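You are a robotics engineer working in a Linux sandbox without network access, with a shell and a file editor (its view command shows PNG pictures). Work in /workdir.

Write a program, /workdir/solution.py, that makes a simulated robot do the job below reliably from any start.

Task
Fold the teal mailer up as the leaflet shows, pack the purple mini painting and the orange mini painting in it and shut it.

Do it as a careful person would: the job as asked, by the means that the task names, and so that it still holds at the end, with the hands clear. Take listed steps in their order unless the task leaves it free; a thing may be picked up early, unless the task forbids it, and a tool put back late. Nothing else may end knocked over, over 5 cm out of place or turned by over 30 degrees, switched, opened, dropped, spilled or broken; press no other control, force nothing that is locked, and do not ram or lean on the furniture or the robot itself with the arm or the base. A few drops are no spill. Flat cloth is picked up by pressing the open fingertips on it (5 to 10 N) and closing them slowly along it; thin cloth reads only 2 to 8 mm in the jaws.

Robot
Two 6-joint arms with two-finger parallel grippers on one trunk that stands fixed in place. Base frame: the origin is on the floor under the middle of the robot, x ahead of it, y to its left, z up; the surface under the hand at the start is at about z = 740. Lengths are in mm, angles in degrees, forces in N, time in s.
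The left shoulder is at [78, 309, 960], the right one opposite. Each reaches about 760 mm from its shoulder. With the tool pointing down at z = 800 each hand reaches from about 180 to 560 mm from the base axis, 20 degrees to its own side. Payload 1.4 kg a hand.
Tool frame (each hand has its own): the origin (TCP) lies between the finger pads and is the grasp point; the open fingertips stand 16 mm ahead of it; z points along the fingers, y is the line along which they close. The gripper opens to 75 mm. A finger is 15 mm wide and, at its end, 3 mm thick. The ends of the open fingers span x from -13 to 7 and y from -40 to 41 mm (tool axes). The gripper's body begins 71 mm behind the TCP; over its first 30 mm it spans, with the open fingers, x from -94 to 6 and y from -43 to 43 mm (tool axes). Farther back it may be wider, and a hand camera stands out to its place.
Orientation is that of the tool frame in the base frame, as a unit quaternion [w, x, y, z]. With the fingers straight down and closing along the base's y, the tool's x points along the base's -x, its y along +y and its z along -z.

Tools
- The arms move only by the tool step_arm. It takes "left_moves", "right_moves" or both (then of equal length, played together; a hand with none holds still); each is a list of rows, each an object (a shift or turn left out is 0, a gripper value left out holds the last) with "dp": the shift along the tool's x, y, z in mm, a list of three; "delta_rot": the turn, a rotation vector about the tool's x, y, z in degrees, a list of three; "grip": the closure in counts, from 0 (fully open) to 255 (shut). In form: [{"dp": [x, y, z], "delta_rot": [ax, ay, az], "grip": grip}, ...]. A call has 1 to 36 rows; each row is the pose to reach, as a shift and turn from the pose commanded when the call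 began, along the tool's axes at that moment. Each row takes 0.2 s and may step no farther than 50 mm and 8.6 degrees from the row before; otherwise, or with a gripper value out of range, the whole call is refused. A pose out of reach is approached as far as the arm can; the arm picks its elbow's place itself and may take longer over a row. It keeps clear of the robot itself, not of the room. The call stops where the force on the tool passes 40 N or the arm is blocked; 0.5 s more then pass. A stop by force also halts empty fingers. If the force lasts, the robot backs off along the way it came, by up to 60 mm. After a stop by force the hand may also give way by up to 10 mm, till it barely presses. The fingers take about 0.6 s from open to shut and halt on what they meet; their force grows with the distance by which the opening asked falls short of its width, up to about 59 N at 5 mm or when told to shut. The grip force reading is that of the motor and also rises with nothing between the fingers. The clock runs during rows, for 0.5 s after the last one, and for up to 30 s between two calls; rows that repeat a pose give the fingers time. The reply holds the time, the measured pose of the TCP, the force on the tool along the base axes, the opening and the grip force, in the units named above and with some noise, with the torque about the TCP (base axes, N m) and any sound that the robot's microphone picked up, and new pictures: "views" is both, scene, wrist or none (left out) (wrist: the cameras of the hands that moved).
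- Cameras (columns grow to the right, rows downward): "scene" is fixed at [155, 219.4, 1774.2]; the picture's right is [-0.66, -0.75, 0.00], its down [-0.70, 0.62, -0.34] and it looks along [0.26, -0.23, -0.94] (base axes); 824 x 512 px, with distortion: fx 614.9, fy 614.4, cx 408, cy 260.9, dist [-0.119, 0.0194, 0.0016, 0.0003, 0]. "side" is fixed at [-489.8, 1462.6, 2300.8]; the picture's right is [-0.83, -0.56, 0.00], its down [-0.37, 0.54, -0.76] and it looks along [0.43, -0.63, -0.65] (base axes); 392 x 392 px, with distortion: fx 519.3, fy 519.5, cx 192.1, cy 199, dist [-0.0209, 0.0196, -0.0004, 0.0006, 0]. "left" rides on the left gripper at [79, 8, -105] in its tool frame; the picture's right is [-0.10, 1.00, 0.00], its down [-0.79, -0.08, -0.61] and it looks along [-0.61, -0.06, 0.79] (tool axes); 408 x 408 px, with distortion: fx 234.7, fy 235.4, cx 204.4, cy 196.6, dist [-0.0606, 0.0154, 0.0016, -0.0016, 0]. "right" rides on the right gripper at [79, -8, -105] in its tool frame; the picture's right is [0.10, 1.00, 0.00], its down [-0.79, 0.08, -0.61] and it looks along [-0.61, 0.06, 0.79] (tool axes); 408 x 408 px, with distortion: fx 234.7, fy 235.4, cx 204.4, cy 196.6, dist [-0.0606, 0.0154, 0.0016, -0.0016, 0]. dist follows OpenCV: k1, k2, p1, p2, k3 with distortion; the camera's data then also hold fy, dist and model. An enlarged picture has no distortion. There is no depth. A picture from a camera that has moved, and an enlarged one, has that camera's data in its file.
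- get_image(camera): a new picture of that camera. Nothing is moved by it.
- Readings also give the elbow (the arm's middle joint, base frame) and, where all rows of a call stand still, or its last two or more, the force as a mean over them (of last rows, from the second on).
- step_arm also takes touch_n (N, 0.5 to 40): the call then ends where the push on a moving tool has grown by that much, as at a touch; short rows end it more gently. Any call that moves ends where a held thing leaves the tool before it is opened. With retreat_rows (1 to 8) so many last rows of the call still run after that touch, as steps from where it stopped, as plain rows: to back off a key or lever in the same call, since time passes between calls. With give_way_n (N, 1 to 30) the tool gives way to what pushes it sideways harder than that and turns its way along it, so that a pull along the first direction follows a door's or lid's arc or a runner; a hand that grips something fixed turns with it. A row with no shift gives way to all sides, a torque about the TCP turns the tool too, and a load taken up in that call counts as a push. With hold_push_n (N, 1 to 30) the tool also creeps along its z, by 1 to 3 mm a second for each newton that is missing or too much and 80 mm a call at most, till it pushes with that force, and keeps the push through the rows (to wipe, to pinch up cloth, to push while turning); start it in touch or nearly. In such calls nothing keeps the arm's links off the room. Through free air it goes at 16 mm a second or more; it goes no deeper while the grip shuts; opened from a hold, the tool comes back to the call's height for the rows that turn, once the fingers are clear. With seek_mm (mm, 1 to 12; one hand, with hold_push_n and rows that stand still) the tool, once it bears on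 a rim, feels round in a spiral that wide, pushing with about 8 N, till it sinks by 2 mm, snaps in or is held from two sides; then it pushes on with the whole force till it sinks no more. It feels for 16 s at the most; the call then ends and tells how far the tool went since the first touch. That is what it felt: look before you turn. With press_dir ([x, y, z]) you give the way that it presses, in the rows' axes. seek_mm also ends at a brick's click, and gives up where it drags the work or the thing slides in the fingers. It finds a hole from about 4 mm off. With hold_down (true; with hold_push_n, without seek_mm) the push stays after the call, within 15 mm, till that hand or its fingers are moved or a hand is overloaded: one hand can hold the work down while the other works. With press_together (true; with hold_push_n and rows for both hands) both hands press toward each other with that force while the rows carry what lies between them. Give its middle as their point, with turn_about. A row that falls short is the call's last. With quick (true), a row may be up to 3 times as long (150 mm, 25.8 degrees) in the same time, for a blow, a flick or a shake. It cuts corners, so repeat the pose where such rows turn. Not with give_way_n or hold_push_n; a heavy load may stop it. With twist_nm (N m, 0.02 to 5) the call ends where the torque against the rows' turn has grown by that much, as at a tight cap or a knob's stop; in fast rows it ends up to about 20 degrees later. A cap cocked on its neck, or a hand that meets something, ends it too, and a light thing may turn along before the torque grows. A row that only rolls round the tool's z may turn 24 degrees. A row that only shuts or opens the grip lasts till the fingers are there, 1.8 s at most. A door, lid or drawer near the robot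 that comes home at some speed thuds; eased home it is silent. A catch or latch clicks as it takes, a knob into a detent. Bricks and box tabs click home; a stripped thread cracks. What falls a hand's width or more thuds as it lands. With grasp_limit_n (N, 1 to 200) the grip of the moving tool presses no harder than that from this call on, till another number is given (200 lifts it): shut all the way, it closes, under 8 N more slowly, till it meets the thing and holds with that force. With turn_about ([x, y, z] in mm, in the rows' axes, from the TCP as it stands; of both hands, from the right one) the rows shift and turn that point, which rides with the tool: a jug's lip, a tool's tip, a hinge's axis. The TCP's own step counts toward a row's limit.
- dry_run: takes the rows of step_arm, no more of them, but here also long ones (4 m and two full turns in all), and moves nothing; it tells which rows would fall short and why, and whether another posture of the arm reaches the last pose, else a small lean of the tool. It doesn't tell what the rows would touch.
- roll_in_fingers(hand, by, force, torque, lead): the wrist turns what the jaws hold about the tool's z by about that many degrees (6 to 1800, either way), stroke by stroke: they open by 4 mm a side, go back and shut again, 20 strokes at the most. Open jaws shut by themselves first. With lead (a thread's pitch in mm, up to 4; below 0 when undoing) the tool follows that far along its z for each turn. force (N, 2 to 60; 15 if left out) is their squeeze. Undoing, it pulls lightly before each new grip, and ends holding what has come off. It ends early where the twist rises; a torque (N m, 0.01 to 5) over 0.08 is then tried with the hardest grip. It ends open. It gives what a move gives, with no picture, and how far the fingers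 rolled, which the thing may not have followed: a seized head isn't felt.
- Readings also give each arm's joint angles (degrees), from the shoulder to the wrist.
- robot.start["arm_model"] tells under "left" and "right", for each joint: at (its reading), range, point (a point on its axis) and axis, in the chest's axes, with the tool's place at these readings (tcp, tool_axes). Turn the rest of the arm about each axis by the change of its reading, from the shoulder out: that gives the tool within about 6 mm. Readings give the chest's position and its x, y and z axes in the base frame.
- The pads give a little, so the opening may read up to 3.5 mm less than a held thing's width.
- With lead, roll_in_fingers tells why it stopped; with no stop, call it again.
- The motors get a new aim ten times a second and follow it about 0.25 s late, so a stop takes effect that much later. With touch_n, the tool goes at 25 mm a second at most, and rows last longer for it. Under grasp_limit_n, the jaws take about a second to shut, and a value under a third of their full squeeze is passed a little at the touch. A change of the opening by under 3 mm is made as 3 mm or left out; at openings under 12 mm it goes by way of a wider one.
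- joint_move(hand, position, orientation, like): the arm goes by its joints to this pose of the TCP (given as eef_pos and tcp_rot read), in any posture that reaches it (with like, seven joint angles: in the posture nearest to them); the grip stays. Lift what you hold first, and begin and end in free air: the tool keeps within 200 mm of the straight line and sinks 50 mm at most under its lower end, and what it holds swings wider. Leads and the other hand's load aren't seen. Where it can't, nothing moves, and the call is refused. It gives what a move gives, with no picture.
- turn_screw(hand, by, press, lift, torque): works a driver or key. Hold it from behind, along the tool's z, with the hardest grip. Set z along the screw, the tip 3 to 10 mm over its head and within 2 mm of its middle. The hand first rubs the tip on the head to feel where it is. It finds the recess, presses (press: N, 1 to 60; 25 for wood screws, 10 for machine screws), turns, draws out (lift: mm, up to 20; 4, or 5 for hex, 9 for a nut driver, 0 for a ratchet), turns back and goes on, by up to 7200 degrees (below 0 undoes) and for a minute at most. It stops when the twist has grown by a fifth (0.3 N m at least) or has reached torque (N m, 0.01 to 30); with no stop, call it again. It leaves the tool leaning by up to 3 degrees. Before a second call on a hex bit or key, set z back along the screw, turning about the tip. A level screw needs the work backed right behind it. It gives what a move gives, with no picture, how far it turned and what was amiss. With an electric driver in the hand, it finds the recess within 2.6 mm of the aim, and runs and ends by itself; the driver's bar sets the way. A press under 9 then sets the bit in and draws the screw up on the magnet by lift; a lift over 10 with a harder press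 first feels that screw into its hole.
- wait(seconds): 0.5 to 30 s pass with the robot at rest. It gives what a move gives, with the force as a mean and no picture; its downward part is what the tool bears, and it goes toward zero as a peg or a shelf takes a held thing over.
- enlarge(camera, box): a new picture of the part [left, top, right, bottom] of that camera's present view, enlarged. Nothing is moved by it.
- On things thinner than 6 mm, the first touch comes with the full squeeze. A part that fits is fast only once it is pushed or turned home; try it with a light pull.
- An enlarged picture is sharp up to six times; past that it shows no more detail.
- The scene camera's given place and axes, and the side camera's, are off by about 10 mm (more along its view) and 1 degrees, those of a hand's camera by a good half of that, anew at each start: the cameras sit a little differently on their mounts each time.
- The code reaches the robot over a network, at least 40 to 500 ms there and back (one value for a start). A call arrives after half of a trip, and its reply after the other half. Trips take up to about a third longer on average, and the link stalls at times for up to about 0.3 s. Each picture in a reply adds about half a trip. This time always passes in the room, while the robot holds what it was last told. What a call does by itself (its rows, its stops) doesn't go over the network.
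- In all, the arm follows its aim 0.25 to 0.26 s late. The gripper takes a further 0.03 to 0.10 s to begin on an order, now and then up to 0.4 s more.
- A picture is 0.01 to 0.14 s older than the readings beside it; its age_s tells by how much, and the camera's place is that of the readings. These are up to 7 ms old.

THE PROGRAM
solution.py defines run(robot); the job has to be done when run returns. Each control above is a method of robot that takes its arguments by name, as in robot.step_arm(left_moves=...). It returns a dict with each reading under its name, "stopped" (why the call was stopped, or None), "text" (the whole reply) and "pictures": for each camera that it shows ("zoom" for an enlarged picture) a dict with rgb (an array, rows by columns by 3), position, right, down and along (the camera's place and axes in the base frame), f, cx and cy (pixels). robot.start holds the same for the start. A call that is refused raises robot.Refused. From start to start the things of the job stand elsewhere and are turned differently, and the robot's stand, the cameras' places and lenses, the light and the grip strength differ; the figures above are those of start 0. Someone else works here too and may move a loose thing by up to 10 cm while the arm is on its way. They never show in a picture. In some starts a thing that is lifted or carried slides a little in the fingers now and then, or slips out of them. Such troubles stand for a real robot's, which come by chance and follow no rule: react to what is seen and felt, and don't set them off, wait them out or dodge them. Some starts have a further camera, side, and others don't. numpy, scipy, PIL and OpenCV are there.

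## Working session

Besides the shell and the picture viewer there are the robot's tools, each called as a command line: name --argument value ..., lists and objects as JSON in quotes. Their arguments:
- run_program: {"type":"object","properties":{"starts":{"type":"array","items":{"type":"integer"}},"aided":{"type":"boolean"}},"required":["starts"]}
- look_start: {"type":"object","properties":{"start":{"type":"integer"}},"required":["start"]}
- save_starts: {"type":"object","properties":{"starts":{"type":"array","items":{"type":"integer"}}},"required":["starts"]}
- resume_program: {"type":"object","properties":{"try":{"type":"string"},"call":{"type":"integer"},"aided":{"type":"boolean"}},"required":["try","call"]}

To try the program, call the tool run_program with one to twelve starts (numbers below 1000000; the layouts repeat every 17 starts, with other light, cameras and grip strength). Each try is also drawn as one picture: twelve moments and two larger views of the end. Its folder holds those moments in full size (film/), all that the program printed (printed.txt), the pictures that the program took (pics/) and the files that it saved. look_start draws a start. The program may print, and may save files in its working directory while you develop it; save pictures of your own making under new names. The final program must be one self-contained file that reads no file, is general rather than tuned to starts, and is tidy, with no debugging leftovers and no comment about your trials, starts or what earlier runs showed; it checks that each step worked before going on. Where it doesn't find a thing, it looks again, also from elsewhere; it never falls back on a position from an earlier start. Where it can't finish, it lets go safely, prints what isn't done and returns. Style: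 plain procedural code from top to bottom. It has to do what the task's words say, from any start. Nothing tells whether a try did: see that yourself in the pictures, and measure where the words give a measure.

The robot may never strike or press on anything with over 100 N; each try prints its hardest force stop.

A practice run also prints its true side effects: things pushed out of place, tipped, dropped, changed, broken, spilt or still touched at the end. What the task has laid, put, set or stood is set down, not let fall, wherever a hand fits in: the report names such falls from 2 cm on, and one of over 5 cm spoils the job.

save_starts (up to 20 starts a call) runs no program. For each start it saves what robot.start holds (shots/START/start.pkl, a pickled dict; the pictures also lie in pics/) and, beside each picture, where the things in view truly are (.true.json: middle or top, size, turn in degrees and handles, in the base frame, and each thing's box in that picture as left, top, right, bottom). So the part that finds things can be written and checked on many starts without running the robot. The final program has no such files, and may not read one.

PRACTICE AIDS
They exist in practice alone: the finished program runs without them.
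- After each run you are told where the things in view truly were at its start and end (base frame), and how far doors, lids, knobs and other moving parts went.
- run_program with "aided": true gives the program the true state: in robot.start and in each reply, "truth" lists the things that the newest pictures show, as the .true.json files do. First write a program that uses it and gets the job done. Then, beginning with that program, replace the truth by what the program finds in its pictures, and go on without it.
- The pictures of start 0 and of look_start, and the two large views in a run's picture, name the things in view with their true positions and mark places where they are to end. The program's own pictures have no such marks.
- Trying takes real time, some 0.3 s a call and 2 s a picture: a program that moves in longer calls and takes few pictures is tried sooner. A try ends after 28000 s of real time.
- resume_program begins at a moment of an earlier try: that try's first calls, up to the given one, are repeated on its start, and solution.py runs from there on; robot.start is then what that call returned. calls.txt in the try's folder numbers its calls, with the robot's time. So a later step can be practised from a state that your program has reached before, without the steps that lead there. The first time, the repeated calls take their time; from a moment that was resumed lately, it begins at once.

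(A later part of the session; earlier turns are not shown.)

View /workdir/pics/leaf_a.png

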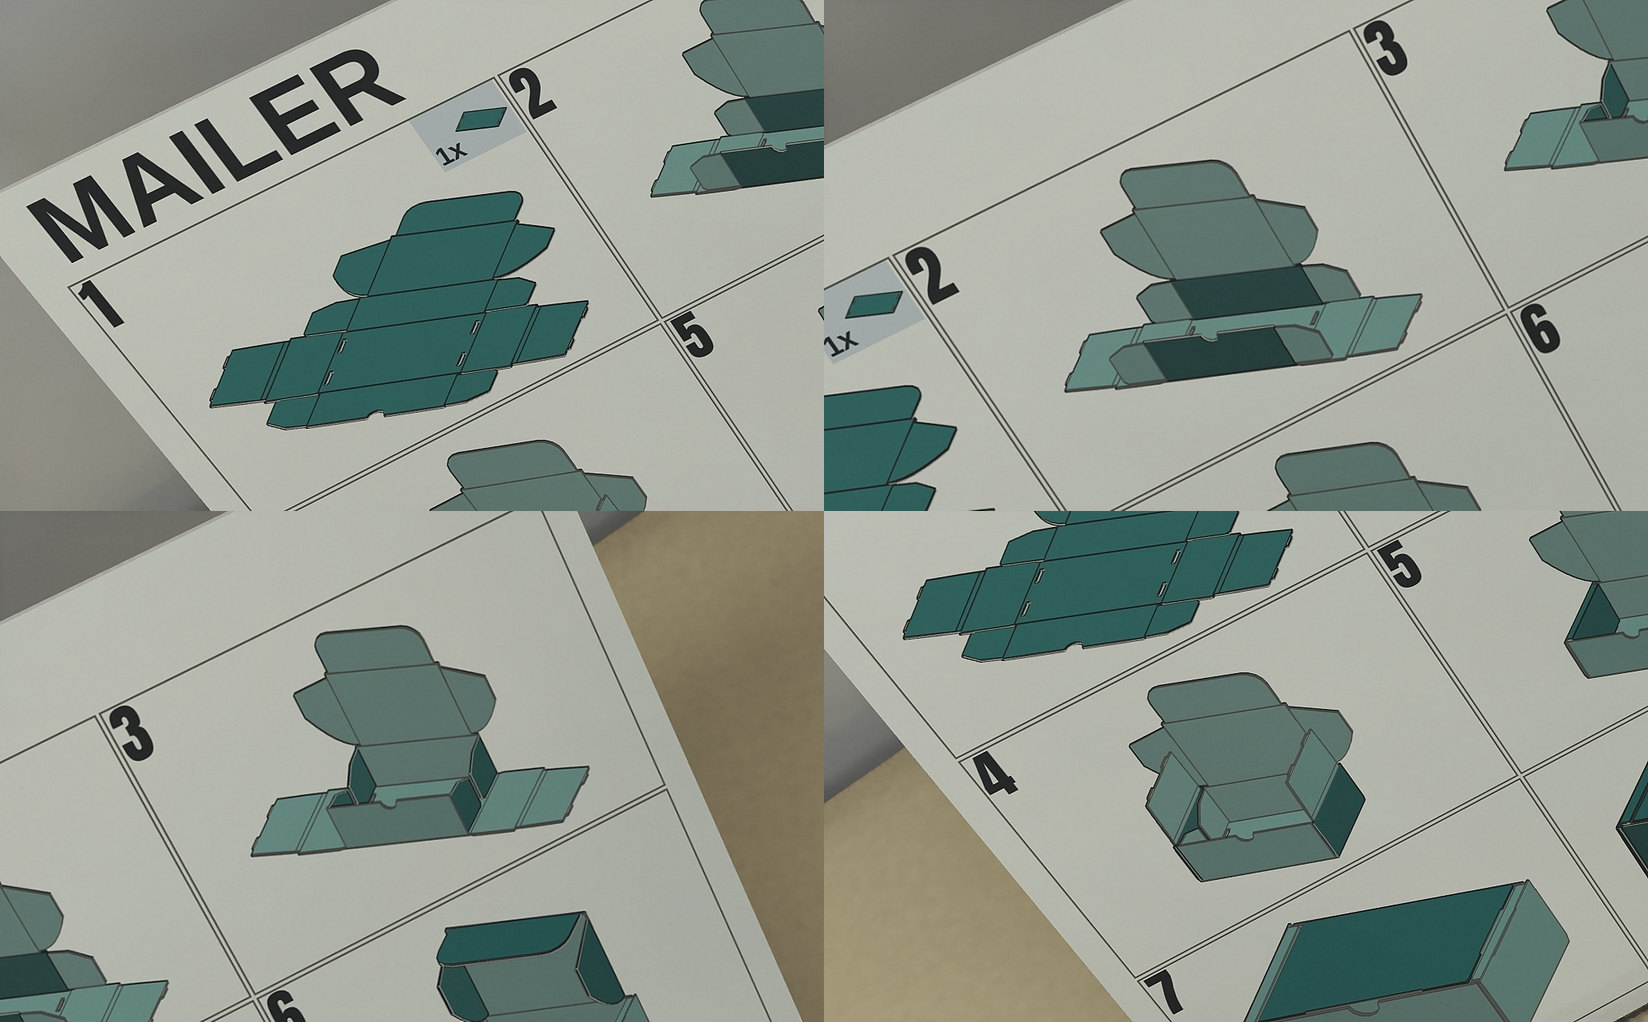

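View /workdir/pics/leaf_b.png

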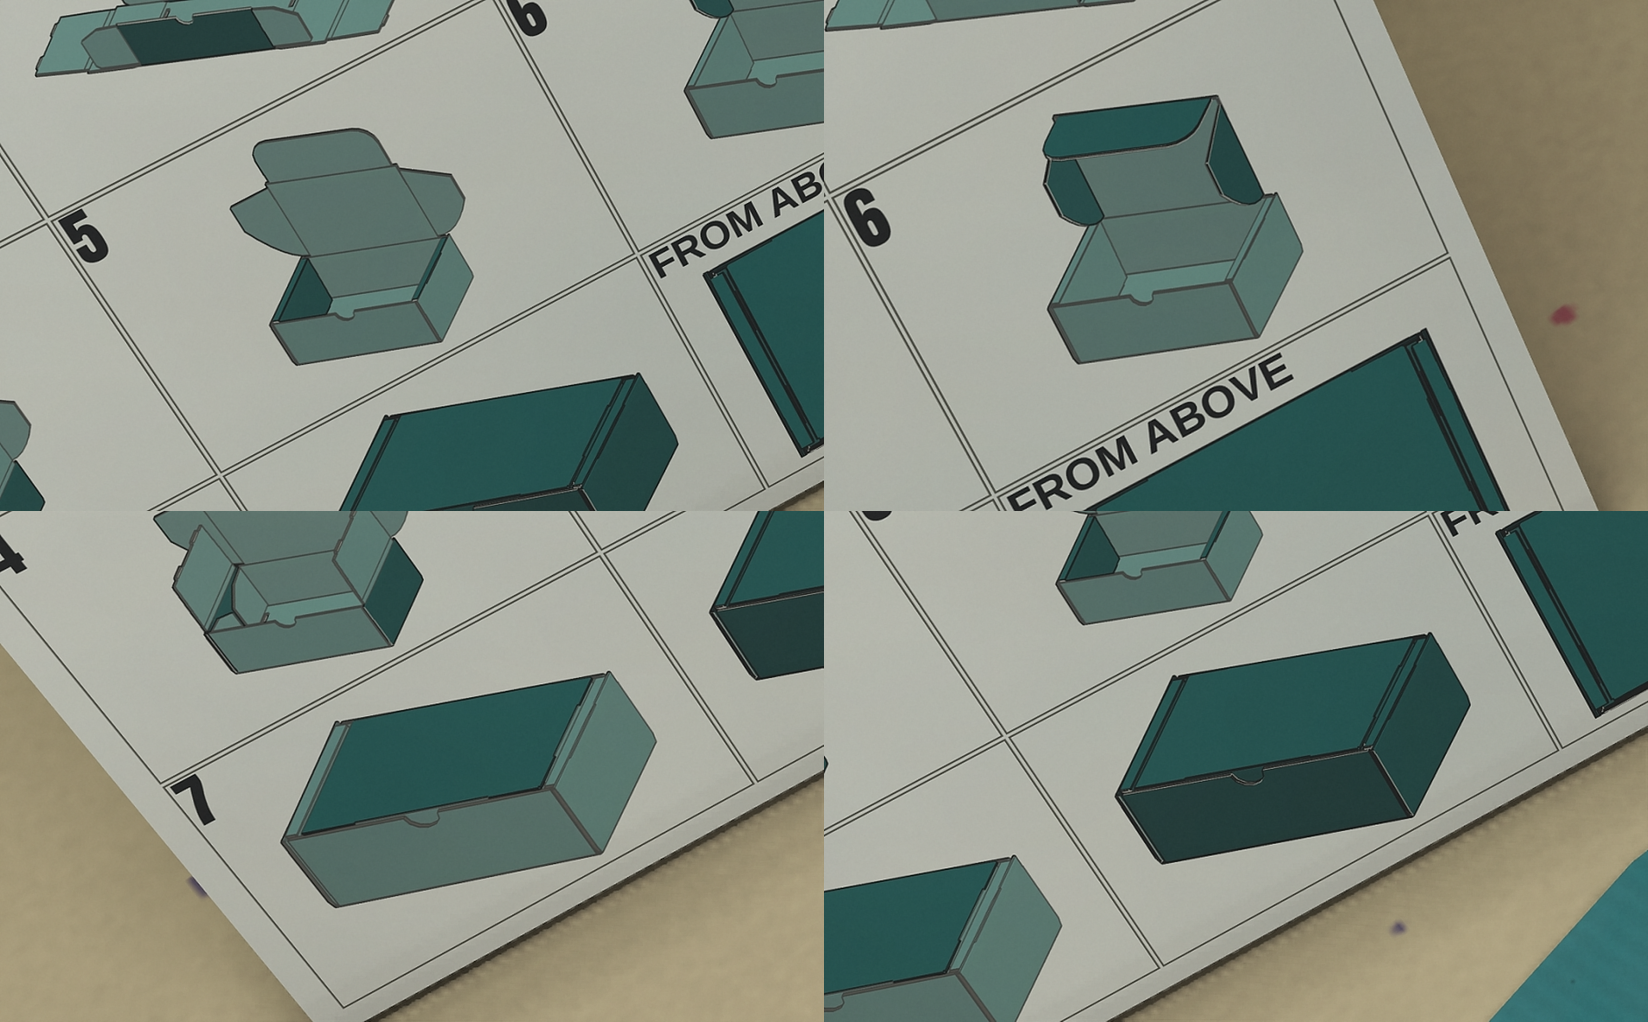

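View /workdir/pics/all_a.png

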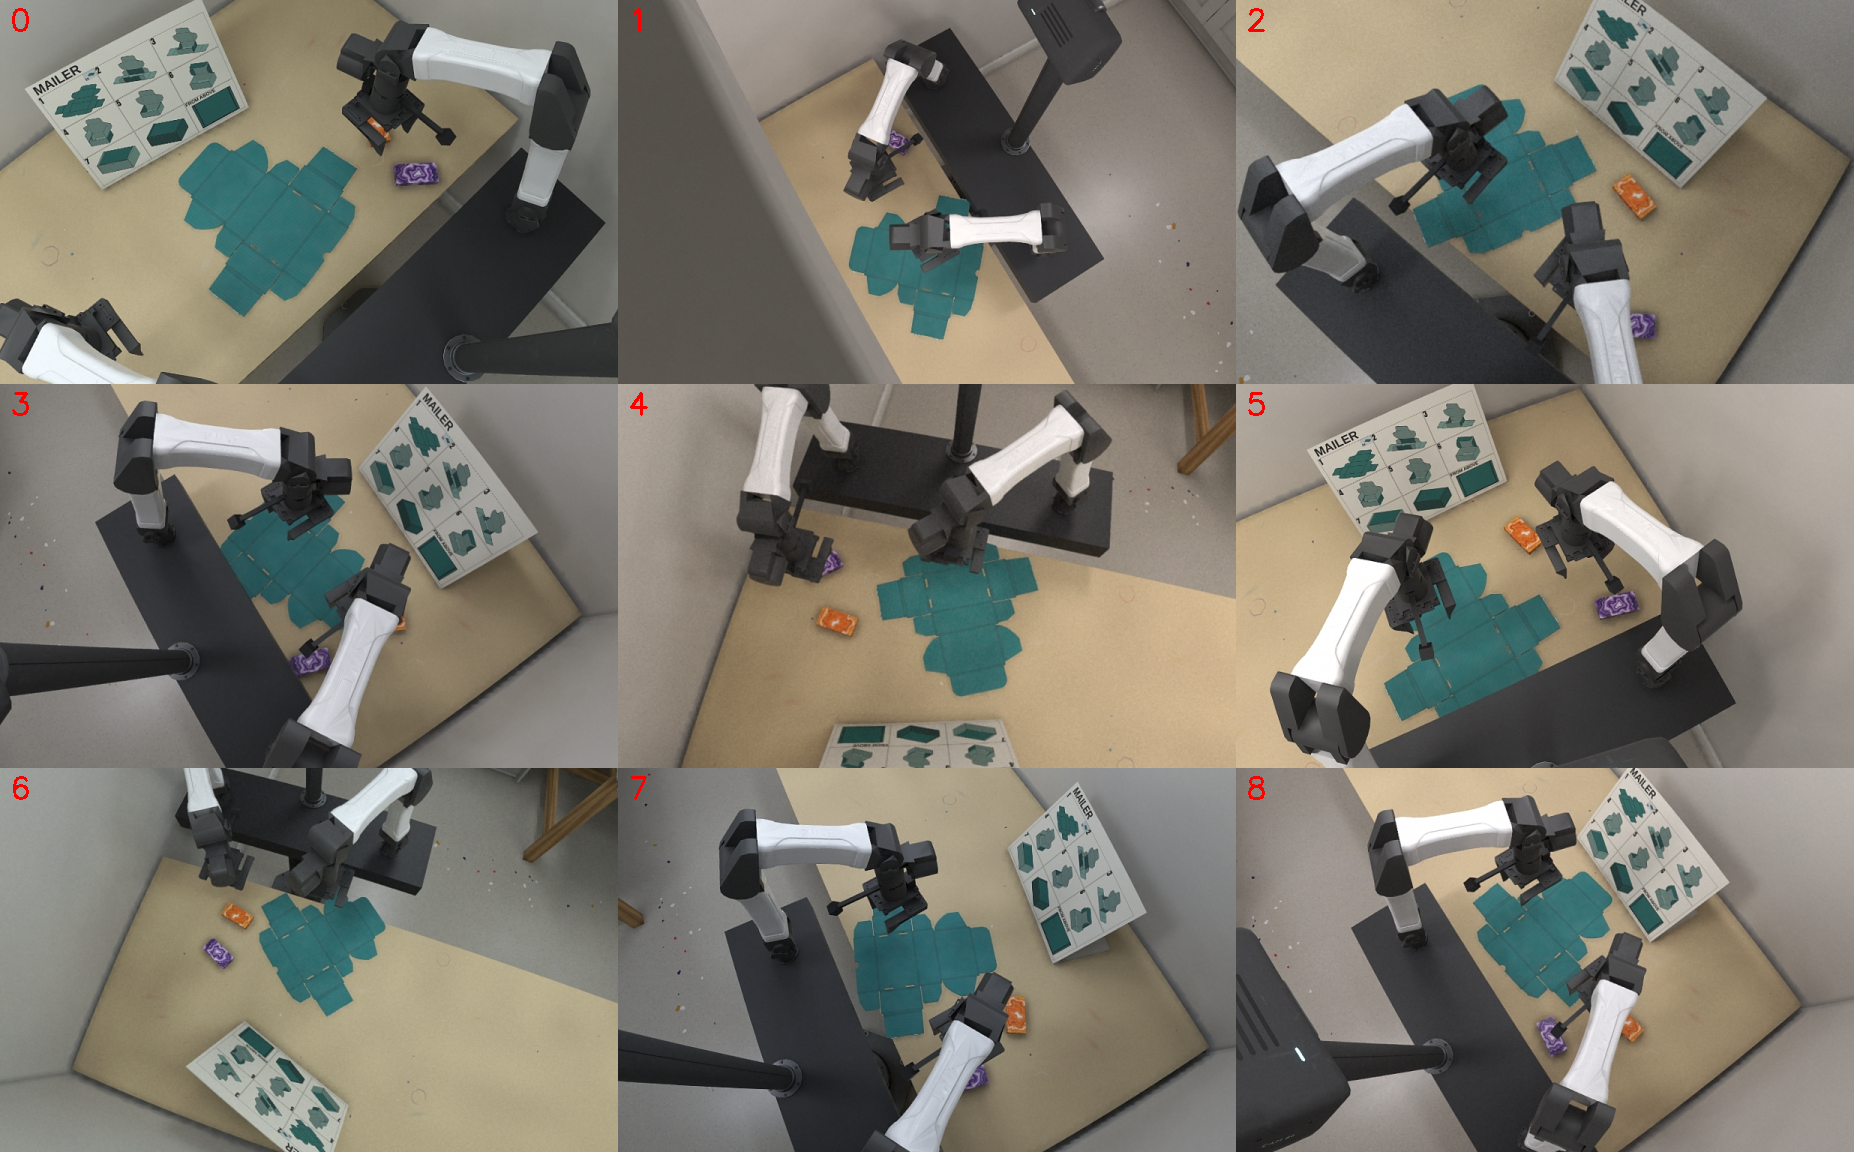

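View /workdir/pics/all_b.png

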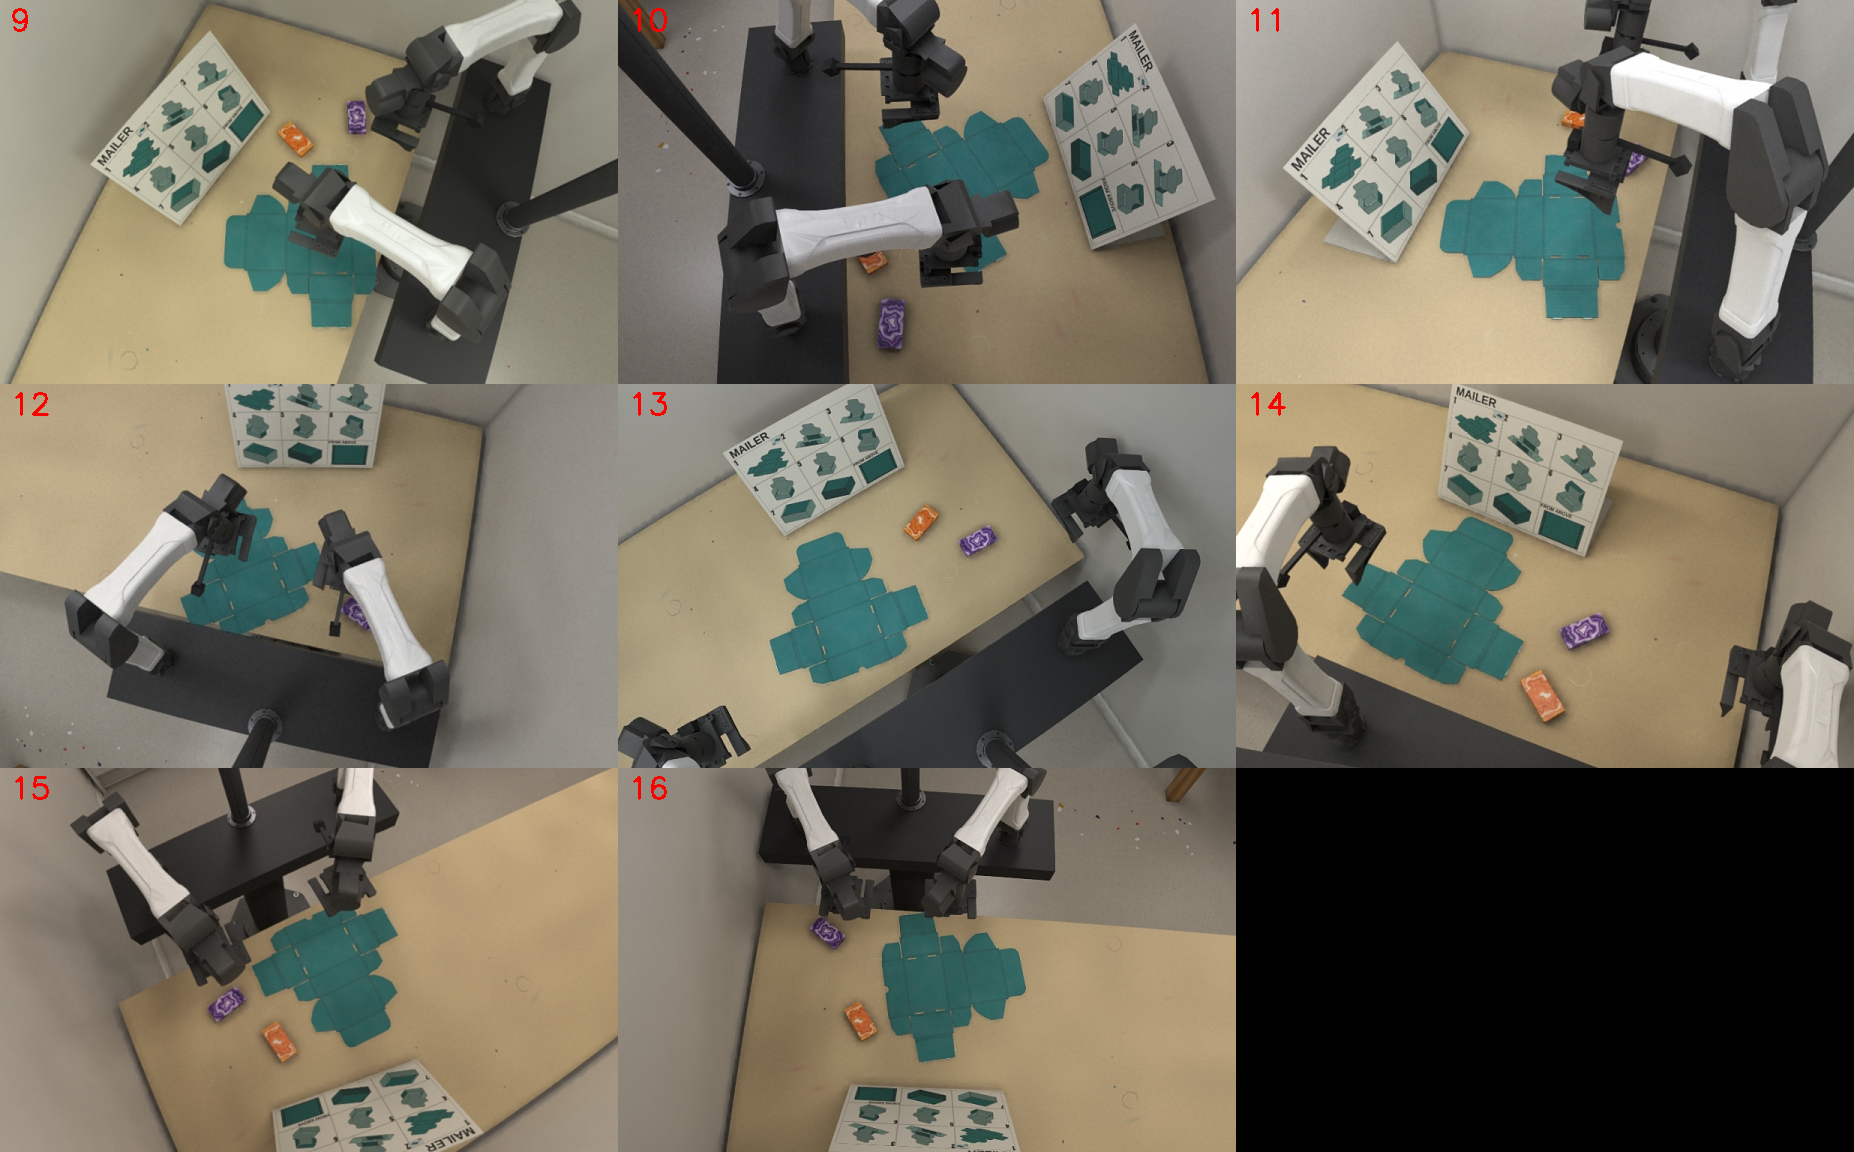

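```bash
cd /workdir; cat > tab.py <<'E'
import json,glob,pickle,numpy as np
for s in range(17):
    T={}
    for f in glob.glob(f'shots/{s}/pics/*.true.json'):
        for t in json.load(open(f))['things']: T[t['name']]=t
    st=pickle.load(open(f'shots/{s}/start.pkl','rb'))
    m=T.get('teal mailer')
    print(s,m['centre'],m['size'],m['yaw'],[ (T[n]['centre'],T[n]['size'],T[n]['yaw']) if n in T else None for n in ('purple mini painting','orange mini painting')], st['pictures']['scene']['position'],st['pictures']['scene']['f'],list(st['pictures']), st['left_eef_pos'],st['right_eef_pos'],st['chest position'])
    if s in(0,4,13):
        c=np.array(m['centre']);a=np.radians(m['yaw']);R=np.array([[np.cos(a),-np.sin(a),0],[np.sin(a),np.cos(a),0],[0,0,1]])
        for n,t in T.items():
            if 'pivot' in t: print('   ',n,(R.T@(t['centre']-c)).round(0),(R.T@(t['pivot']-c)).round(0),(R.T@t['axis']).round(1),[(R.T@(h-c)).round(0) for h in t.get('handles',[])],t['shut_open'])
            else: print('   ',n,t)
E
python3 tab.py
```

```text
0 [412.0, 61.0, 741.0] [176.0, 113.0, 3.0] -79.0 [([296.0, -256.0, 749.0], [102.0, 51.0, 18.0], 50.0), ([457.0, -276.0, 749.0], [102.0, 51.0, 18.0], -26.0)] [ 155.   219.4 1774.2] 614.9 ['scene', 'right', 'left', 'side'] [360.1, 474.8, 953.6] [348.6, -184.8, 952.8] [-0.1, -0.1, 960.0]
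    teal mailer {'name': 'teal mailer', 'centre': [412.0, 61.0, 741.0], 'size': [176.0, 113.0, 3.0], 'yaw': -79.0, 'tilt': 0, 'foot_top_z': [740.0, 743.0], 'box': [-13, 154, 13, 190]}
    purple mini painting {'name': 'purple mini painting', 'centre': [296.0, -256.0, 749.0], 'size': [102.0, 51.0, 18.0], 'yaw': 50.0, 'tilt': 0, 'foot_top_z': [740.0, 758.0]}
    teal mailer inside {'name': 'teal mailer inside', 'top': [416.0, 62.0, 743.0], 'size': [132.0, 86.0], 'yaw': -79.0}
    orange mini painting {'name': 'orange mini painting', 'centre': [457.0, -276.0, 749.0], 'size': [102.0, 51.0, 18.0], 'yaw': -26.0, 'tilt': 0, 'foot_top_z': [740.0, 758.0]}
    teal mailer right inner wall [189.  -0.   0.] [158.  -0.   0.] [-0. -1.  0.] [array([213.,   0.,   0.])] [90.0, 0.0]
    teal mailer right front ear [110. -87.   0.] [ 86. -89.   0.] [-0. -1.  0.] [array([130., -82.,   0.])] [90.0, 0.0]
    teal mailer right wall top [155.   0.   0.] [152.   0.   0.] [-0. -1.  0.] [] [90.0, 0.0]
    teal mailer right outer wall [120.   0.   0.] [89.  0.  0.] [-0. -1.  0.] [] [90.0, 0.0]
    teal mailer left inner wall [-188.   -0.    0.] [-158.    0.    0.] [0. 1. 0.] [array([-212.,   -1.,    0.])] [90.0, 0.0]
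    teal mailer right back ear [110.  87.   0.] [84. 89.  0.] [-0. -1.  0.] [array([129.,  83.,   0.])] [90.0, 0.0]
    teal mailer front wall [  0. -88.   0.] [  0. -56.   0.] [-1.  0.  0.] [] [90.0, 0.0]
    teal mailer left wall top [-155.   -0.    0.] [-151.   -0.    0.] [0. 1. 0.] [] [90.0, 0.0]
    teal mailer left outer wall [-120.   -0.    0.] [-88.  -0.   0.] [0. 1. 0.] [] [90.0, 0.0]
    teal mailer back wall [-0. 88.  0.] [-0. 56.  0.] [ 1. -0.  0.] [] [90.0, 0.0]
    teal mailer left back ear [-110.   86.    0.] [-85.  89.   0.] [0. 1. 0.] [array([-130.,   82.,    0.])] [90.0, 0.0]
    teal mailer right lid wing [100. 175.   0.] [ 77. 172.   0.] [-0. -1.  0.] [array([123., 186.,   0.])] [90.0, 0.0]
1 [335.0, 201.0, 741.0] [176.0, 113.0, 3.0] -132.0 [([255.0, -224.0, 749.0], [102.0, 51.0, 18.0], 115.0), ([385.0, -144.0, 749.0], [102.0, 51.0, 18.0], 16.0)] [ 389.3  240.  2202. ] 612.7 ['scene', 'right', 'left', 'side'] [299.9, 145.8, 1013.7] [321.9, -84.9, 953.4] [-0.1, 0.1, 960.0]
2 [400.0, 217.0, 741.0] [176.0, 113.0, 3.0] -26.0 [([333.0, -202.0, 749.0], [102.0, 51.0, 18.0], -55.0), ([576.0, -34.0, 749.0], [102.0, 51.0, 18.0], 76.0)] [ 223.6  -25.9 1762.4] 588.8 ['scene', 'right', 'left', 'side'] [305.0, 247.2, 952.0] [272.0, -39.1, 953.0] [-0.1, 0.1, 960.2]
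3 [306.0, 155.0, 741.0] [176.0, 113.0, 3.0] -166.0 [([208.0, -163.0, 749.0], [102.0, 51.0, 18.0], -17.0), ([463.0, -170.0, 749.0], [102.0, 51.0, 18.0], 66.0)] [ 215.6 -147.9 1720. ] 483.2 ['scene', 'right', 'left', 'side'] [310.2, 124.0, 953.6] [309.3, -124.9, 953.6] [-0.1, 0.1, 960.0]
4 [316.0, 67.0, 741.0] [176.0, 113.0, 3.0] -66.0 [([338.0, -314.0, 749.0], [102.0, 51.0, 18.0], -49.0), ([482.0, -229.0, 749.0], [102.0, 51.0, 18.0], 84.0)] [ 649.2   38.6 1768.3] 509.6 ['scene', 'right', 'left', 'side'] [269.2, 42.2, 953.2] [356.4, -277.7, 952.2] [0.0, 0.1, 960.0]
    teal mailer {'name': 'teal mailer', 'centre': [316.0, 67.0, 741.0], 'size': [176.0, 113.0, 3.0], 'yaw': -66.0, 'tilt': 0, 'foot_top_z': [740.0, 743.0], 'box': [149, 35, 306, 177]}
    purple mini painting {'name': 'purple mini painting', 'centre': [338.0, -314.0, 749.0], 'size': [102.0, 51.0, 18.0], 'yaw': -49.0, 'tilt': 0, 'foot_top_z': [740.0, 758.0], 'box': [-13, 141, 12, 200]}
    teal mailer inside {'name': 'teal mailer inside', 'top': [320.0, 69.0, 743.0], 'size': [132.0, 86.0], 'yaw': -66.0}
    orange mini painting {'name': 'orange mini painting', 'centre': [482.0, -229.0, 749.0], 'size': [102.0, 51.0, 18.0], 'yaw': 84.0, 'tilt': 0, 'foot_top_z': [740.0, 758.0], 'box': [43, 214, 102, 240]}
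    teal mailer front wall [ -1. -87.   0.] [ -1. -56.   0.] [-1.  0.  0.] [] [90.0, 0.0]
    teal mailer right front ear [109. -88.   0.] [ 84. -89.   0.] [-0. -1.  0.] [array([128., -83.,   0.])] [90.0, 0.0]
    teal mailer left front ear [-110.  -86.    0.] [-86. -88.   0.] [0. 1. 0.] [array([-131.,  -82.,    0.])] [90.0, 0.0]
    teal mailer right outer wall [120.  -1.   0.] [88. -1.  0.] [-0. -1.  0.] [] [90.0, 0.0]
    teal mailer left outer wall [-120.    1.    0.] [-88.   1.   0.] [0. 1. 0.] [] [90.0, 0.0]
    teal mailer back wall [ 0. 89.  0.] [ 0. 57.  0.] [ 1. -0.  0.] [] [90.0, 0.0]
    teal mailer right wall top [155.  -1.   0.] [150.  -1.   0.] [-0. -1.  0.] [] [90.0, 0.0]
    teal mailer left wall top [-155.    1.    0.] [-152.    1.    0.] [0. 1. 0.] [] [90.0, 0.0]
    teal mailer right back ear [110.  86.   0.] [85. 88.  0.] [-0. -1.  0.] [array([130.,  82.,   0.])] [90.0, 0.0]
    teal mailer right inner wall [189.  -1.   0.] [158.  -1.   0.] [-0. -1.  0.] [array([212.,  -1.,   0.])] [90.0, 0.0]
    teal mailer left back ear [-110.   87.    0.] [-85.  89.   0.] [0. 1. 0.] [array([-129.,   84.,    0.])] [90.0, 0.0]
    teal mailer left inner wall [-190.    1.    0.] [-158.    1.    0.] [0. 1. 0.] [array([-213.,    2.,    0.])] [90.0, 0.0]
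5 [280.0, 42.0, 741.0] [176.0, 113.0, 3.0] -84.0 [([244.0, -334.0, 749.0], [102.0, 51.0, 18.0], 78.0), ([521.0, -201.0, 749.0], [102.0, 51.0, 18.0], 18.0)] [  45.8  -27.5 1764.1] 559.7 ['scene', 'right', 'left', 'side'] [327.8, 73.7, 954.3] [309.3, -248.4, 952.4] [0.2, 0.0, 960.0]
6 [454.0, 139.0, 741.0] [176.0, 113.0, 3.0] 49.0 [([551.0, -137.0, 749.0], [102.0, 51.0, 18.0], 64.0), ([407.0, -123.0, 749.0], [102.0, 51.0, 18.0], 76.0)] [ 702.9  216.3 1787. ] 434.8 ['scene', 'right', 'left', 'side'] [299.7, 147.3, 1003.7] [313.6, -113.9, 953.7] [-0.0, 0.0, 960.0]
7 [323.0, 199.0, 741.0] [176.0, 113.0, 3.0] -108.0 [([353.0, -182.0, 749.0], [102.0, 51.0, 18.0], -9.0), ([553.0, -90.0, 749.0], [102.0, 51.0, 18.0], 62.0)] [ 227.2 -156.2 1738.2] 485.2 ['scene', 'right', 'left', 'side'] [315.5, 238.8, 950.8] [316.7, -105.3, 952.7] [0.2, 0.1, 960.0]
8 [337.0, 148.0, 741.0] [176.0, 113.0, 3.0] -81.0 [([231.0, -116.0, 749.0], [102.0, 51.0, 18.0], 81.0), ([424.0, -203.0, 749.0], [102.0, 51.0, 18.0], 102.0)] [ 199.9 -116.4 1764.5] 478.9 ['scene', 'right', 'left', 'side'] [332.8, 213.1, 994.7] [318.0, -99.6, 953.5] [-0.1, 0.0, 960.1]
9 [358.0, 193.0, 741.0] [176.0, 113.0, 3.0] -69.0 [([413.0, -178.0, 749.0], [102.0, 51.0, 18.0], -68.0), ([555.0, -47.0, 749.0], [102.0, 51.0, 18.0], -26.0)] [ 358.4  341.2 1732.4] 489.8 ['scene', 'right', 'left', 'side'] [344.4, 198.5, 953.1] [266.2, -63.5, 984.0] [-0.0, 0.0, 960.0]
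10 [380.0, -3.0, 741.0] [176.0, 113.0, 3.0] -65.0 [([250.0, -315.0, 749.0], [102.0, 51.0, 18.0], -98.0), ([203.0, -148.0, 749.0], [102.0, 51.0, 18.0], -61.0)] [ 297.  -405.8 1731.4] 588.1 ['scene', 'right', 'left', 'side'] [270.4, 53.5, 1001.2] [327.4, -224.3, 952.4] [0.0, 0.0, 960.0]
11 [405.0, 61.0, 741.0] [176.0, 113.0, 3.0] -70.0 [([314.0, -186.0, 749.0], [102.0, 51.0, 18.0], -115.0), ([477.0, -279.0, 749.0], [102.0, 51.0, 18.0], 2.0)] [ 273.2  570.3 1526.7] 556.5 ['scene', 'right', 'left', 'side'] [315.3, 107.5, 953.8] [340.2, -194.8, 953.1] [0.1, -0.1, 959.9]
12 [307.0, 132.0, 741.0] [176.0, 113.0, 3.0] -55.0 [([292.0, -189.0, 749.0], [102.0, 51.0, 18.0], 66.0), ([410.0, -179.0, 749.0], [102.0, 51.0, 18.0], 63.0)] [ 230.9  -59.2 1792.8] 466.4 ['scene', 'right', 'left', 'side'] [351.3, 178.3, 956.4] [318.8, -101.0, 953.8] [0.1, 0.0, 959.9]
13 [406.0, 162.0, 741.0] [176.0, 113.0, 3.0] -101.0 [([425.0, -284.0, 749.0], [102.0, 51.0, 18.0], -94.0), ([561.0, -176.0, 749.0], [102.0, 51.0, 18.0], 108.0)] [ 190.2   38.9 1830.1] 522.9 ['scene', 'right', 'left', 'side'] [259.5, 465.0, 1005.1] [263.3, -461.2, 950.7] [0.0, -0.1, 960.1]
    teal mailer {'name': 'teal mailer', 'centre': [406.0, 162.0, 741.0], 'size': [176.0, 113.0, 3.0], 'yaw': -101.0, 'tilt': 0, 'foot_top_z': [740.0, 743.0], 'box': [-13, 154, 94, 206]}
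    purple mini painting {'name': 'purple mini painting', 'centre': [425.0, -284.0, 749.0], 'size': [102.0, 51.0, 18.0], 'yaw': -94.0, 'tilt': 0, 'foot_top_z': [740.0, 758.0]}
    teal mailer inside {'name': 'teal mailer inside', 'top': [410.0, 161.0, 743.0], 'size': [132.0, 86.0], 'yaw': -101.0}
    orange mini painting {'name': 'orange mini painting', 'centre': [561.0, -176.0, 749.0], 'size': [102.0, 51.0, 18.0], 'yaw': 108.0, 'tilt': 0, 'foot_top_z': [740.0, 758.0]}
    teal mailer left front ear [-110.  -86.    0.] [-85. -89.   0.] [-0.  1.  0.] [array([-130.,  -82.,    0.])] [90.0, 0.0]
    teal mailer left inner wall [-189.    1.    0.] [-158.   -0.    0.] [-0.  1.  0.] [array([-212.,    1.,    0.])] [90.0, 0.0]
    teal mailer left wall top [-155.    0.    0.] [-151.    0.    0.] [-0.  1.  0.] [] [90.0, 0.0]
    teal mailer left outer wall [-119.    0.    0.] [-88.   0.   0.] [-0.  1.  0.] [] [90.0, 0.0]
    teal mailer front wall [ -0. -88.   0.] [ -0. -57.   0.] [-1. -0.  0.] [] [90.0, 0.0]
    teal mailer left back ear [-110.   87.    0.] [-84.  89.   0.] [-0.  1.  0.] [array([-129.,   83.,    0.])] [90.0, 0.0]
14 [352.0, 299.0, 741.0] [176.0, 113.0, 3.0] -97.0 [([445.0, -45.0, 749.0], [102.0, 51.0, 18.0], -46.0), ([274.0, -7.0, 749.0], [102.0, 51.0, 18.0], 51.0)] [  41.7  -97.5 1760.7] 637.7 ['scene', 'right', 'left', 'side'] [305.6, 413.0, 974.6] [312.9, -360.2, 949.7] [-0.1, 0.1, 959.8]
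15 [416.0, 43.0, 741.0] [176.0, 113.0, 3.0] -92.0 [([426.0, -284.0, 749.0], [102.0, 51.0, 18.0], -79.0), ([589.0, -198.0, 749.0], [102.0, 51.0, 18.0], 7.0)] [ 652.4 -147.6 1704.4] 452.8 ['scene', 'right', 'left', 'side'] [321.3, 91.1, 954.1] [329.2, -219.0, 953.2] [0.0, -0.0, 960.0]
16 [494.0, 83.0, 741.0] [176.0, 113.0, 3.0] 12.0 [([361.0, -220.0, 749.0], [102.0, 51.0, 18.0], 56.0), ([617.0, -93.0, 749.0], [102.0, 51.0, 18.0], 36.0)] [ 822.    80.2 2089.7] 637.7 ['scene', 'right', 'left', 'side'] [302.2, 131.1, 953.4] [311.2, -119.7, 953.8] [0.1, -0.2, 959.9]
```

```bash
mkdir -p /workdir/dev; cd /workdir/dev; cat > kin.py <<'E'
import numpy as np, cv2
from scipy.spatial.transform import Rotation as Rot
def rv(v): return Rot.from_rotvec(np.radians(np.asarray(v,float))).as_matrix()
def vr(R): return np.degrees(Rot.from_matrix(R).as_rotvec())
def q2R(q): return Rot.from_quat([q[1],q[2],q[3],q[0]]).as_matrix()
def R2q(R):
    q=Rot.from_matrix(R).as_quat(); return [q[3],q[0],q[1],q[2]]
def unit(v):
    v=np.asarray(v,float); return v/np.linalg.norm(v)
def fk(M,q,chest=np.array([0,0,960.])):
    R=np.eye(3);t=np.zeros(3);pts=[];axs=[]
    for i in range(7):
        a=np.array(M['axis'][i]);p=np.array(M['point'][i])
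        pts.append(R@p+t+chest);axs.append(R@a)
        Ri=rv(a*(q[i]-M['at'][i]))
        t=t+R@(p-Ri@p);R=R@Ri
    return R@M['tcp']+t+chest,R@np.array(M['tool_axes']).T,np.array(pts),np.array(axs)
E
cat > /workdir/solution.py <<'E'
import numpy as np
from scipy.spatial.transform import Rotation as Rot
def rv(v): return Rot.from_rotvec(np.radians(np.asarray(v,float))).as_matrix()
def vr(R): return np.degrees(Rot.from_matrix(R).as_rotvec())
def q2R(q): return Rot.from_quat([q[1],q[2],q[3],q[0]]).as_matrix()
def run(robot):
    s=robot.start
    D=np.diag([-1.,1,-1])
    cmd={h:[np.array(s[h+'_eef_pos']),q2R(s[h+'_tcp_rot'])] for h in('left','right')}
    def go(h,p,R,grip=None,**k):
        p0,R0=cmd[h]; dp=R0.T@(np.array(p)-p0); dr=vr(R0.T@R)
        n=max(1,int(np.ceil(max(np.linalg.norm(dp)/30,np.linalg.norm(dr)/7))))
        rows=[dict(dp=(dp*i/n).tolist(),delta_rot=(dr*i/n).tolist()) for i in range(1,n+1)]
        if grip is not None:
            for r in rows:r['grip']=grip
        r=robot.step_arm(**{h+'_moves':rows},**k); cmd[h]=[np.array(p,float),R]
        print(h,np.round(p),'err',np.round(r[h+'_eef_pos']-cmd[h][0],1),vr(q2R(r[h+'_tcp_rot'])@R.T).round(1),r[h+'_contact_force'],r[h+'_joint angles'],r['stopped'],r['clock'])
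        return r
    def zoom(p,w=70):
        c=s['pictures']['scene'];d=np.array(p)-c['position'];u=c['cx']+c['f']*d@c['right']/(d@c['along']);v=c['cy']+c['f']*d@c['down']/(d@c['along'])
        robot.enlarge(camera='scene',box=[int(u-w*1.6),int(v-w),int(u+w*1.6),int(v+w)])
    for i in range(3): r=go('right',*cmd['right'])
    print(r['text'])
    go('right',[400,-100,1100],D)
    Rh=rv([0,-90,0])@D
    Rh=rv([0,0,42])@Rh
    P=np.array([400,50,1150.])
    r=go('right',P,Rh); print(r['text'])
    c=P-60*Rh[:,2]
    zoom(c,90)
    go('right',P,Rh,grip=255);go('right',P,Rh);zoom(c,90)
    robot.get_image(camera='right')
    R2=Rh@rv([0,0,90]);go('right',P,R2);zoom(c,90)
    go('right',P,R2,grip=0);go('right',P,R2);zoom(c,90)
    go('right',P,Rh)
    R2=Rh@rv([0,0,-90]);go('right',P,R2);zoom(c,90)
    robot.enlarge(camera='right',box=[0,100,408,408])
    robot.enlarge(camera='right',box=[100,130,170,200])
    print(robot.dry_run(right_moves=[dict(dp=[0,0,500])])['text'])
E
```

```text
(no output)
```

run_program --starts '[0]'

```text
start 0: the program ran to its end; ended at 25 s after 21 calls; force stops 0; side effects: none; picture: runs/003_start0/film.png
truly, at the start (base frame, mm): teal mailer middle [412.0, 61.0, 741.0], turned -79.0 degrees; purple mini painting middle [296.0, -256.0, 749.0], turned 50.0 degrees; teal mailer inside top [416.0, 62.0, 743.0], turned -79.0 degrees; orange mini painting middle [457.0, -276.0, 749.0], turned -26.0 degrees; teal mailer right inner wall middle [448.0, -125.0, 741.0], turned to 0.0 degrees (shut 90.0, open 0.0); teal mailer right front ear middle [348.0, -64.0, 741.0], turned to -0.0 degrees (shut 90.0, open 0.0); teal mailer right wall top middle [442.0, -91.0, 741.0], turned to 0.0 degrees (shut 90.0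, open 0.0); teal mailer right outer wall middle [435.0, -57.0, 741.0], turned to -0.0 degrees (shut 90.0, open 0.0); teal mailer left inner wall middle [376.0, 246.0, 741.0], turned to 0.0 degrees (shut 90.0, open 0.0); teal mailer right back ear middle [518.0, -30.0, 741.0], turned to 0.0 degrees (shut 90.0, open 0.0); teal mailer front wall middle [326.0, 44.0, 741.0], turned to 0.0 degrees (shut 90.0, open 0.0); teal mailer left wall top middle [382.0, 213.0, 741.0], turned to 0.0 degrees (shut 90.0, open 0.0); teal mailer left outer wall middle [389.0, 179.0, 741.0], turned to -0.0 degrees (shut 90.0, open 0.0); teal mailer back wall middle [498.0, 78.0, 741.0], turned to -0.0 degrees (shut 90.0, open 0.0); teal mailer left back ear middle [476.0, 185.0, 741.0], turned to 0.0 degrees (shut 90.0, open 0.0); teal mailer right lid wing middle [603.0, -4.0, 741.0], turned to 0.0 degrees (shut 90.0, open 0.0)
truly, at the end (base frame, mm): teal mailer middle [412.0, 61.0, 741.0], turned -79.0 degrees; purple mini painting middle [296.0, -256.0, 749.0], turned 50.0 degrees; teal mailer inside top [416.0, 62.0, 743.0], turned -79.0 degrees; orange mini painting middle [457.0, -276.0, 749.0], turned -26.0 degrees; teal mailer left inner wall middle [376.0, 246.0, 741.0], turned to 0.0 degrees (shut 90.0, open 0.0); teal mailer front wall middle [326.0, 44.0, 741.0], turned to 0.0 degrees (shut 90.0, open 0.0); teal mailer right front ear middle [348.0, -64.0, 741.0], turned to -0.0 degrees (shut 90.0, open 0.0); teal mailer right outer wall middle [435.0, -57.0, 741.0], turned to -0.0 degrees (shut 90.0, open 0.0); teal mailer left wall top middle [382.0, 213.0, 741.0], turned to 0.0 degrees (shut 90.0, open 0.0); teal mailer right wall top middle [442.0, -91.0, 741.0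], turned to 0.0 degrees (shut 90.0, open 0.0); teal mailer right inner wall middle [448.0, -125.0, 741.0], turned to 0.0 degrees (shut 90.0, open 0.0); teal mailer back wall middle [498.0, 78.0, 741.0], turned to -0.0 degrees (shut 90.0, open 0.0); teal mailer right back ear middle [518.0, -30.0, 741.0], turned to 0.0 degrees (shut 90.0, open 0.0); teal mailer left front ear middle [306.0, 152.0, 741.0], turned to -0.0 degrees (shut 90.0, open 0.0); teal mailer left outer wall middle [389.0, 179.0, 741.0], turned to -0.0 degrees (shut 90.0, open 0.0); teal mailer left back ear middle [476.0, 185.0, 741.0], turned to 0.0 degrees (shut 90.0, open 0.0)
truly, parts that move: teal mailer right inner wall turns from 90 (shut) to 0 (open) degrees: 0 at the start, 0 to 0 on the way, 0 at the end; teal mailer right front ear turns from 90 (shut) to 0 (open) degrees: -0 at the start, -0 to -0 on the way, -0 at the end; teal mailer right wall top turns from 90 (shut) to 0 (open) degrees: 0 at the start, 0 to 0 on the way, 0 at the end; teal mailer right outer wall turns from 90 (shut) to 0 (open) degrees: -0 at the start, -0 to -0 on the way, -0 at the end; teal mailer left inner wall turns from 90 (shut) to 0 (open) degrees: 0 at the start, 0 to 0 on the way, 0 at the end; teal mailer right back ear turns from 90 (shut) to 0 (open) degrees: 0 at the start, 0 to 0 on the way, 0 at the end; teal mailer front wall turns from 90 (shut) to 0 (open) degrees: 0 at the start, 0 to 0 on the way, 0 at the end; teal mailer left wall top turns from 90 (shut) to 0 (open) degrees: 0 at the start, 0 to 0 on the way, 0 at the end
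.34]
right_ft_torque: [-0.02, -0.02, -0.03]
right_opening: 74.9
right_grip_force: 0.2
right_joint angles: [18.7, 17.1, 0.0, 90.9, 71.3, 89.3, 18.7]
right_elbow: [153.0, -269.1, 1211.9]
right joints allow a turn about the tool's z of: [100.0, -140.0]
chest position: [-0.1, -0.1, 960.0]
chest axes: [[1.0, 0.0, 0.0], [0.0, 1.0, 0.0], [0.0, 0.0, 1.0]]
right [ 400 -100 1100] err [-32.3 -51.2 -88.3] [ 1.1 -0.8  0.1] [-4.0, -2.7, -2.4] [22.6, 24.7, 0.0, 67.0, 87.2, 89.3, 22.5] None 4.1
right [ 400.   50. 1150.] err [-29.1 -54.4 -83.2] [ 0.9 -0.5 -0.9] [0.8, -1.0, 3.1] [45.1, -12.8, 0.0, 142.6, -40.7, 93.9, 0.3] None 7.6
clock: 7.6
left_eef_pos: [360.3, 474.7, 953.6]
left_tcp_rot: [0.002, -0.002, 1.0, 0.014]
left_contact_force: [0.7, 0.9, -0.4]
left_ft_torque: [0.0, 0.01, -0.05]
left_opening: 74.9
left_grip_force: 0.0
left_joint angles: [-26.3, 24.6, 0.0, 80.5, 73.9, 91.4, -26.1]
left_elbow: [175.9, 358.1, 1199.9]
right_eef_pos: [370.9, -4.4, 1066.8]
right_tcp_rot: [0.667, -0.244, 0.657, 0.252]
right_contact_force: [0.8, -1.0, 3.1]
right_ft_torque: [-0.05, 0.17, -0.02]
right_opening: 74.9
right_grip_force: 0.1
right_joint angles: [45.1, -12.8, 0.0, 142.6, -40.7, 93.9, 0.3]
right_elbow: [32.8, -326.9, 1217.0]
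right joints allow a turn about the tool's z of: [110.0, -110.0]
chest position: [-0.1, -0.1, 960.0]
chest axes: [[1.0, 0.0, 0.0], [0.0, 1.0, 0.0], [0.0, 0.0, 1.0]]
right [ 400.   50. 1150.] err [-30.7 -53.1 -83.4] [ 1.  -0.7 -0.4] [-0.1, -1.0, 0.7] [45.2, -12.7, 0.0, 142.8, -41.2, 93.5, 0.2] None 9.3
right [ 400.   50. 1150.] err [-30.7 -53.1 -83.5] [ 1.  -0.7 -0.4] [0.3, -0.5, 0.7] [45.2, -12.7, 0.0, 142.8, -41.2, 93.5, 0.2] None 10.3
right [ 400.   50. 1150.] err [-32.4 -50.9 -84.2] [ 0.4 -1.   0. ] [0.7, -0.7, -1.0] [36.0, -5.1, 0.0, 148.7, -54.8, 83.9, 89.8] None 14.3
right [ 400.   50. 1150.] err [-32.1 -51.3 -84.5] [ 0.4 -1.   0. ] [0.7, 0.8, 0.7] [35.9, -5.1, 0.0, 148.8, -54.7, 83.8, 89.8] None 16.0
right [ 400.   50. 1150.] err [-32.1 -51.3 -84.6] [ 0.4 -1.   0. ] [0.4, 1.2, 1.0] [35.9, -5.1, 0.0, 148.8, -54.7, 83.8, 89.8] None 17.0
right [ 400.   50. 1150.] err [-33.4 -51.7 -95.5] [0.3 0.4 0.2] [1.7, -0.2, -0.4] [45.4, -11.9, 0.0, 143.9, -41.9, 93.2, 0.5] None 20.7
right [ 400.   50. 1150.] err [-32.  -50.7 -83.7] [ 1.  -0.3  0.3] [1.2, -0.7, 0.2] [54.8, -4.2, 0.0, 147.5, -54.2, 102.5, -89.6] None 24.0
right hand would fall short: row 1 (row 1: the arm is stretched; short by 163.0 mm and 0.0 degrees; no clear posture reaches the last pose from here)
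```

```bash
cd /workdir; ls runs/003_start0/pics/*.png; head -8 runs/003_start0/printed.txt; cat > dev/mont.py <<'E'
import sys,cv2,numpy as np
out=sys.argv[1];cols=int(sys.argv[2]);w=int(sys.argv[3]);fs=sys.argv[4:]
ims=[]
for f in fs:
    im=cv2.imread(f);s=w/im.shape[1];im=cv2.resize(im,None,fx=s,fy=s,interpolation=cv2.INTER_AREA if s<1 else cv2.INTER_CUBIC)[:,:w]
    cv2.putText(im,f.split('/')[-1][:-4],(4,16),0,.5,(0,0,255),1);ims.append(im)
h=max(i.shape[0] for i in ims)
ims=[np.pad(i,((0,h-i.shape[0]),(0,w-i.shape[1]),(0,0))) for i in ims]
while len(ims)%cols: ims.append(ims[0]*0)
cv2.imwrite(out,np.vstack([np.hstack(ims[i:i+cols]) for i in range(0,len(ims),cols)]))
E
python3 dev/mont.py pics/m.png 2 824 $(ls runs/003_start0/pics/*zoom.png | head -6)
```

```text
runs/003_start0/pics/000_left.png
runs/003_start0/pics/000_right.png
runs/003_start0/pics/000_scene.png
runs/003_start0/pics/000_side.png
runs/003_start0/pics/007_zoom.png
runs/003_start0/pics/010_zoom.png
runs/003_start0/pics/011_right.png
runs/003_start0/pics/014_zoom.png
runs/003_start0/pics/017_zoom.png
runs/003_start0/pics/021_zoom.png
runs/003_start0/pics/022_zoom.png
runs/003_start0/pics/023_zoom.png
right [ 349. -185.  953.] err [ 0.1 -0.1  0. ] [0. 0. 0.] [-0.2, 0.0, 0.0] [18.7, 17.1, 0.0, 90.9, 71.3, 89.3, 18.7] None 0.9
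right [ 349. -185.  953.] err [ 0.1 -0.1  0. ] [0. 0. 0.] [-0.3, 0.4, 0.4] [18.7, 17.1, 0.0, 90.9, 71.3, 89.3, 18.7] None 1.8
right [ 349. -185.  953.] err [ 0.1 -0.1  0. ] [0. 0. 0.] [-0.2, -0.5, -0.1] [18.7, 17.1, 0.0, 90.9, 71.3, 89.3, 18.7] None 2.8
clock: 2.8
left_eef_pos: [360.3, 474.7, 953.6]
left_tcp_rot: [0.003, -0.002, 1.0, 0.014]
left_contact_force: [-0.4, 0.0, 0.6]
left_mean force: [-0.18, -0.13, 0.13]
```

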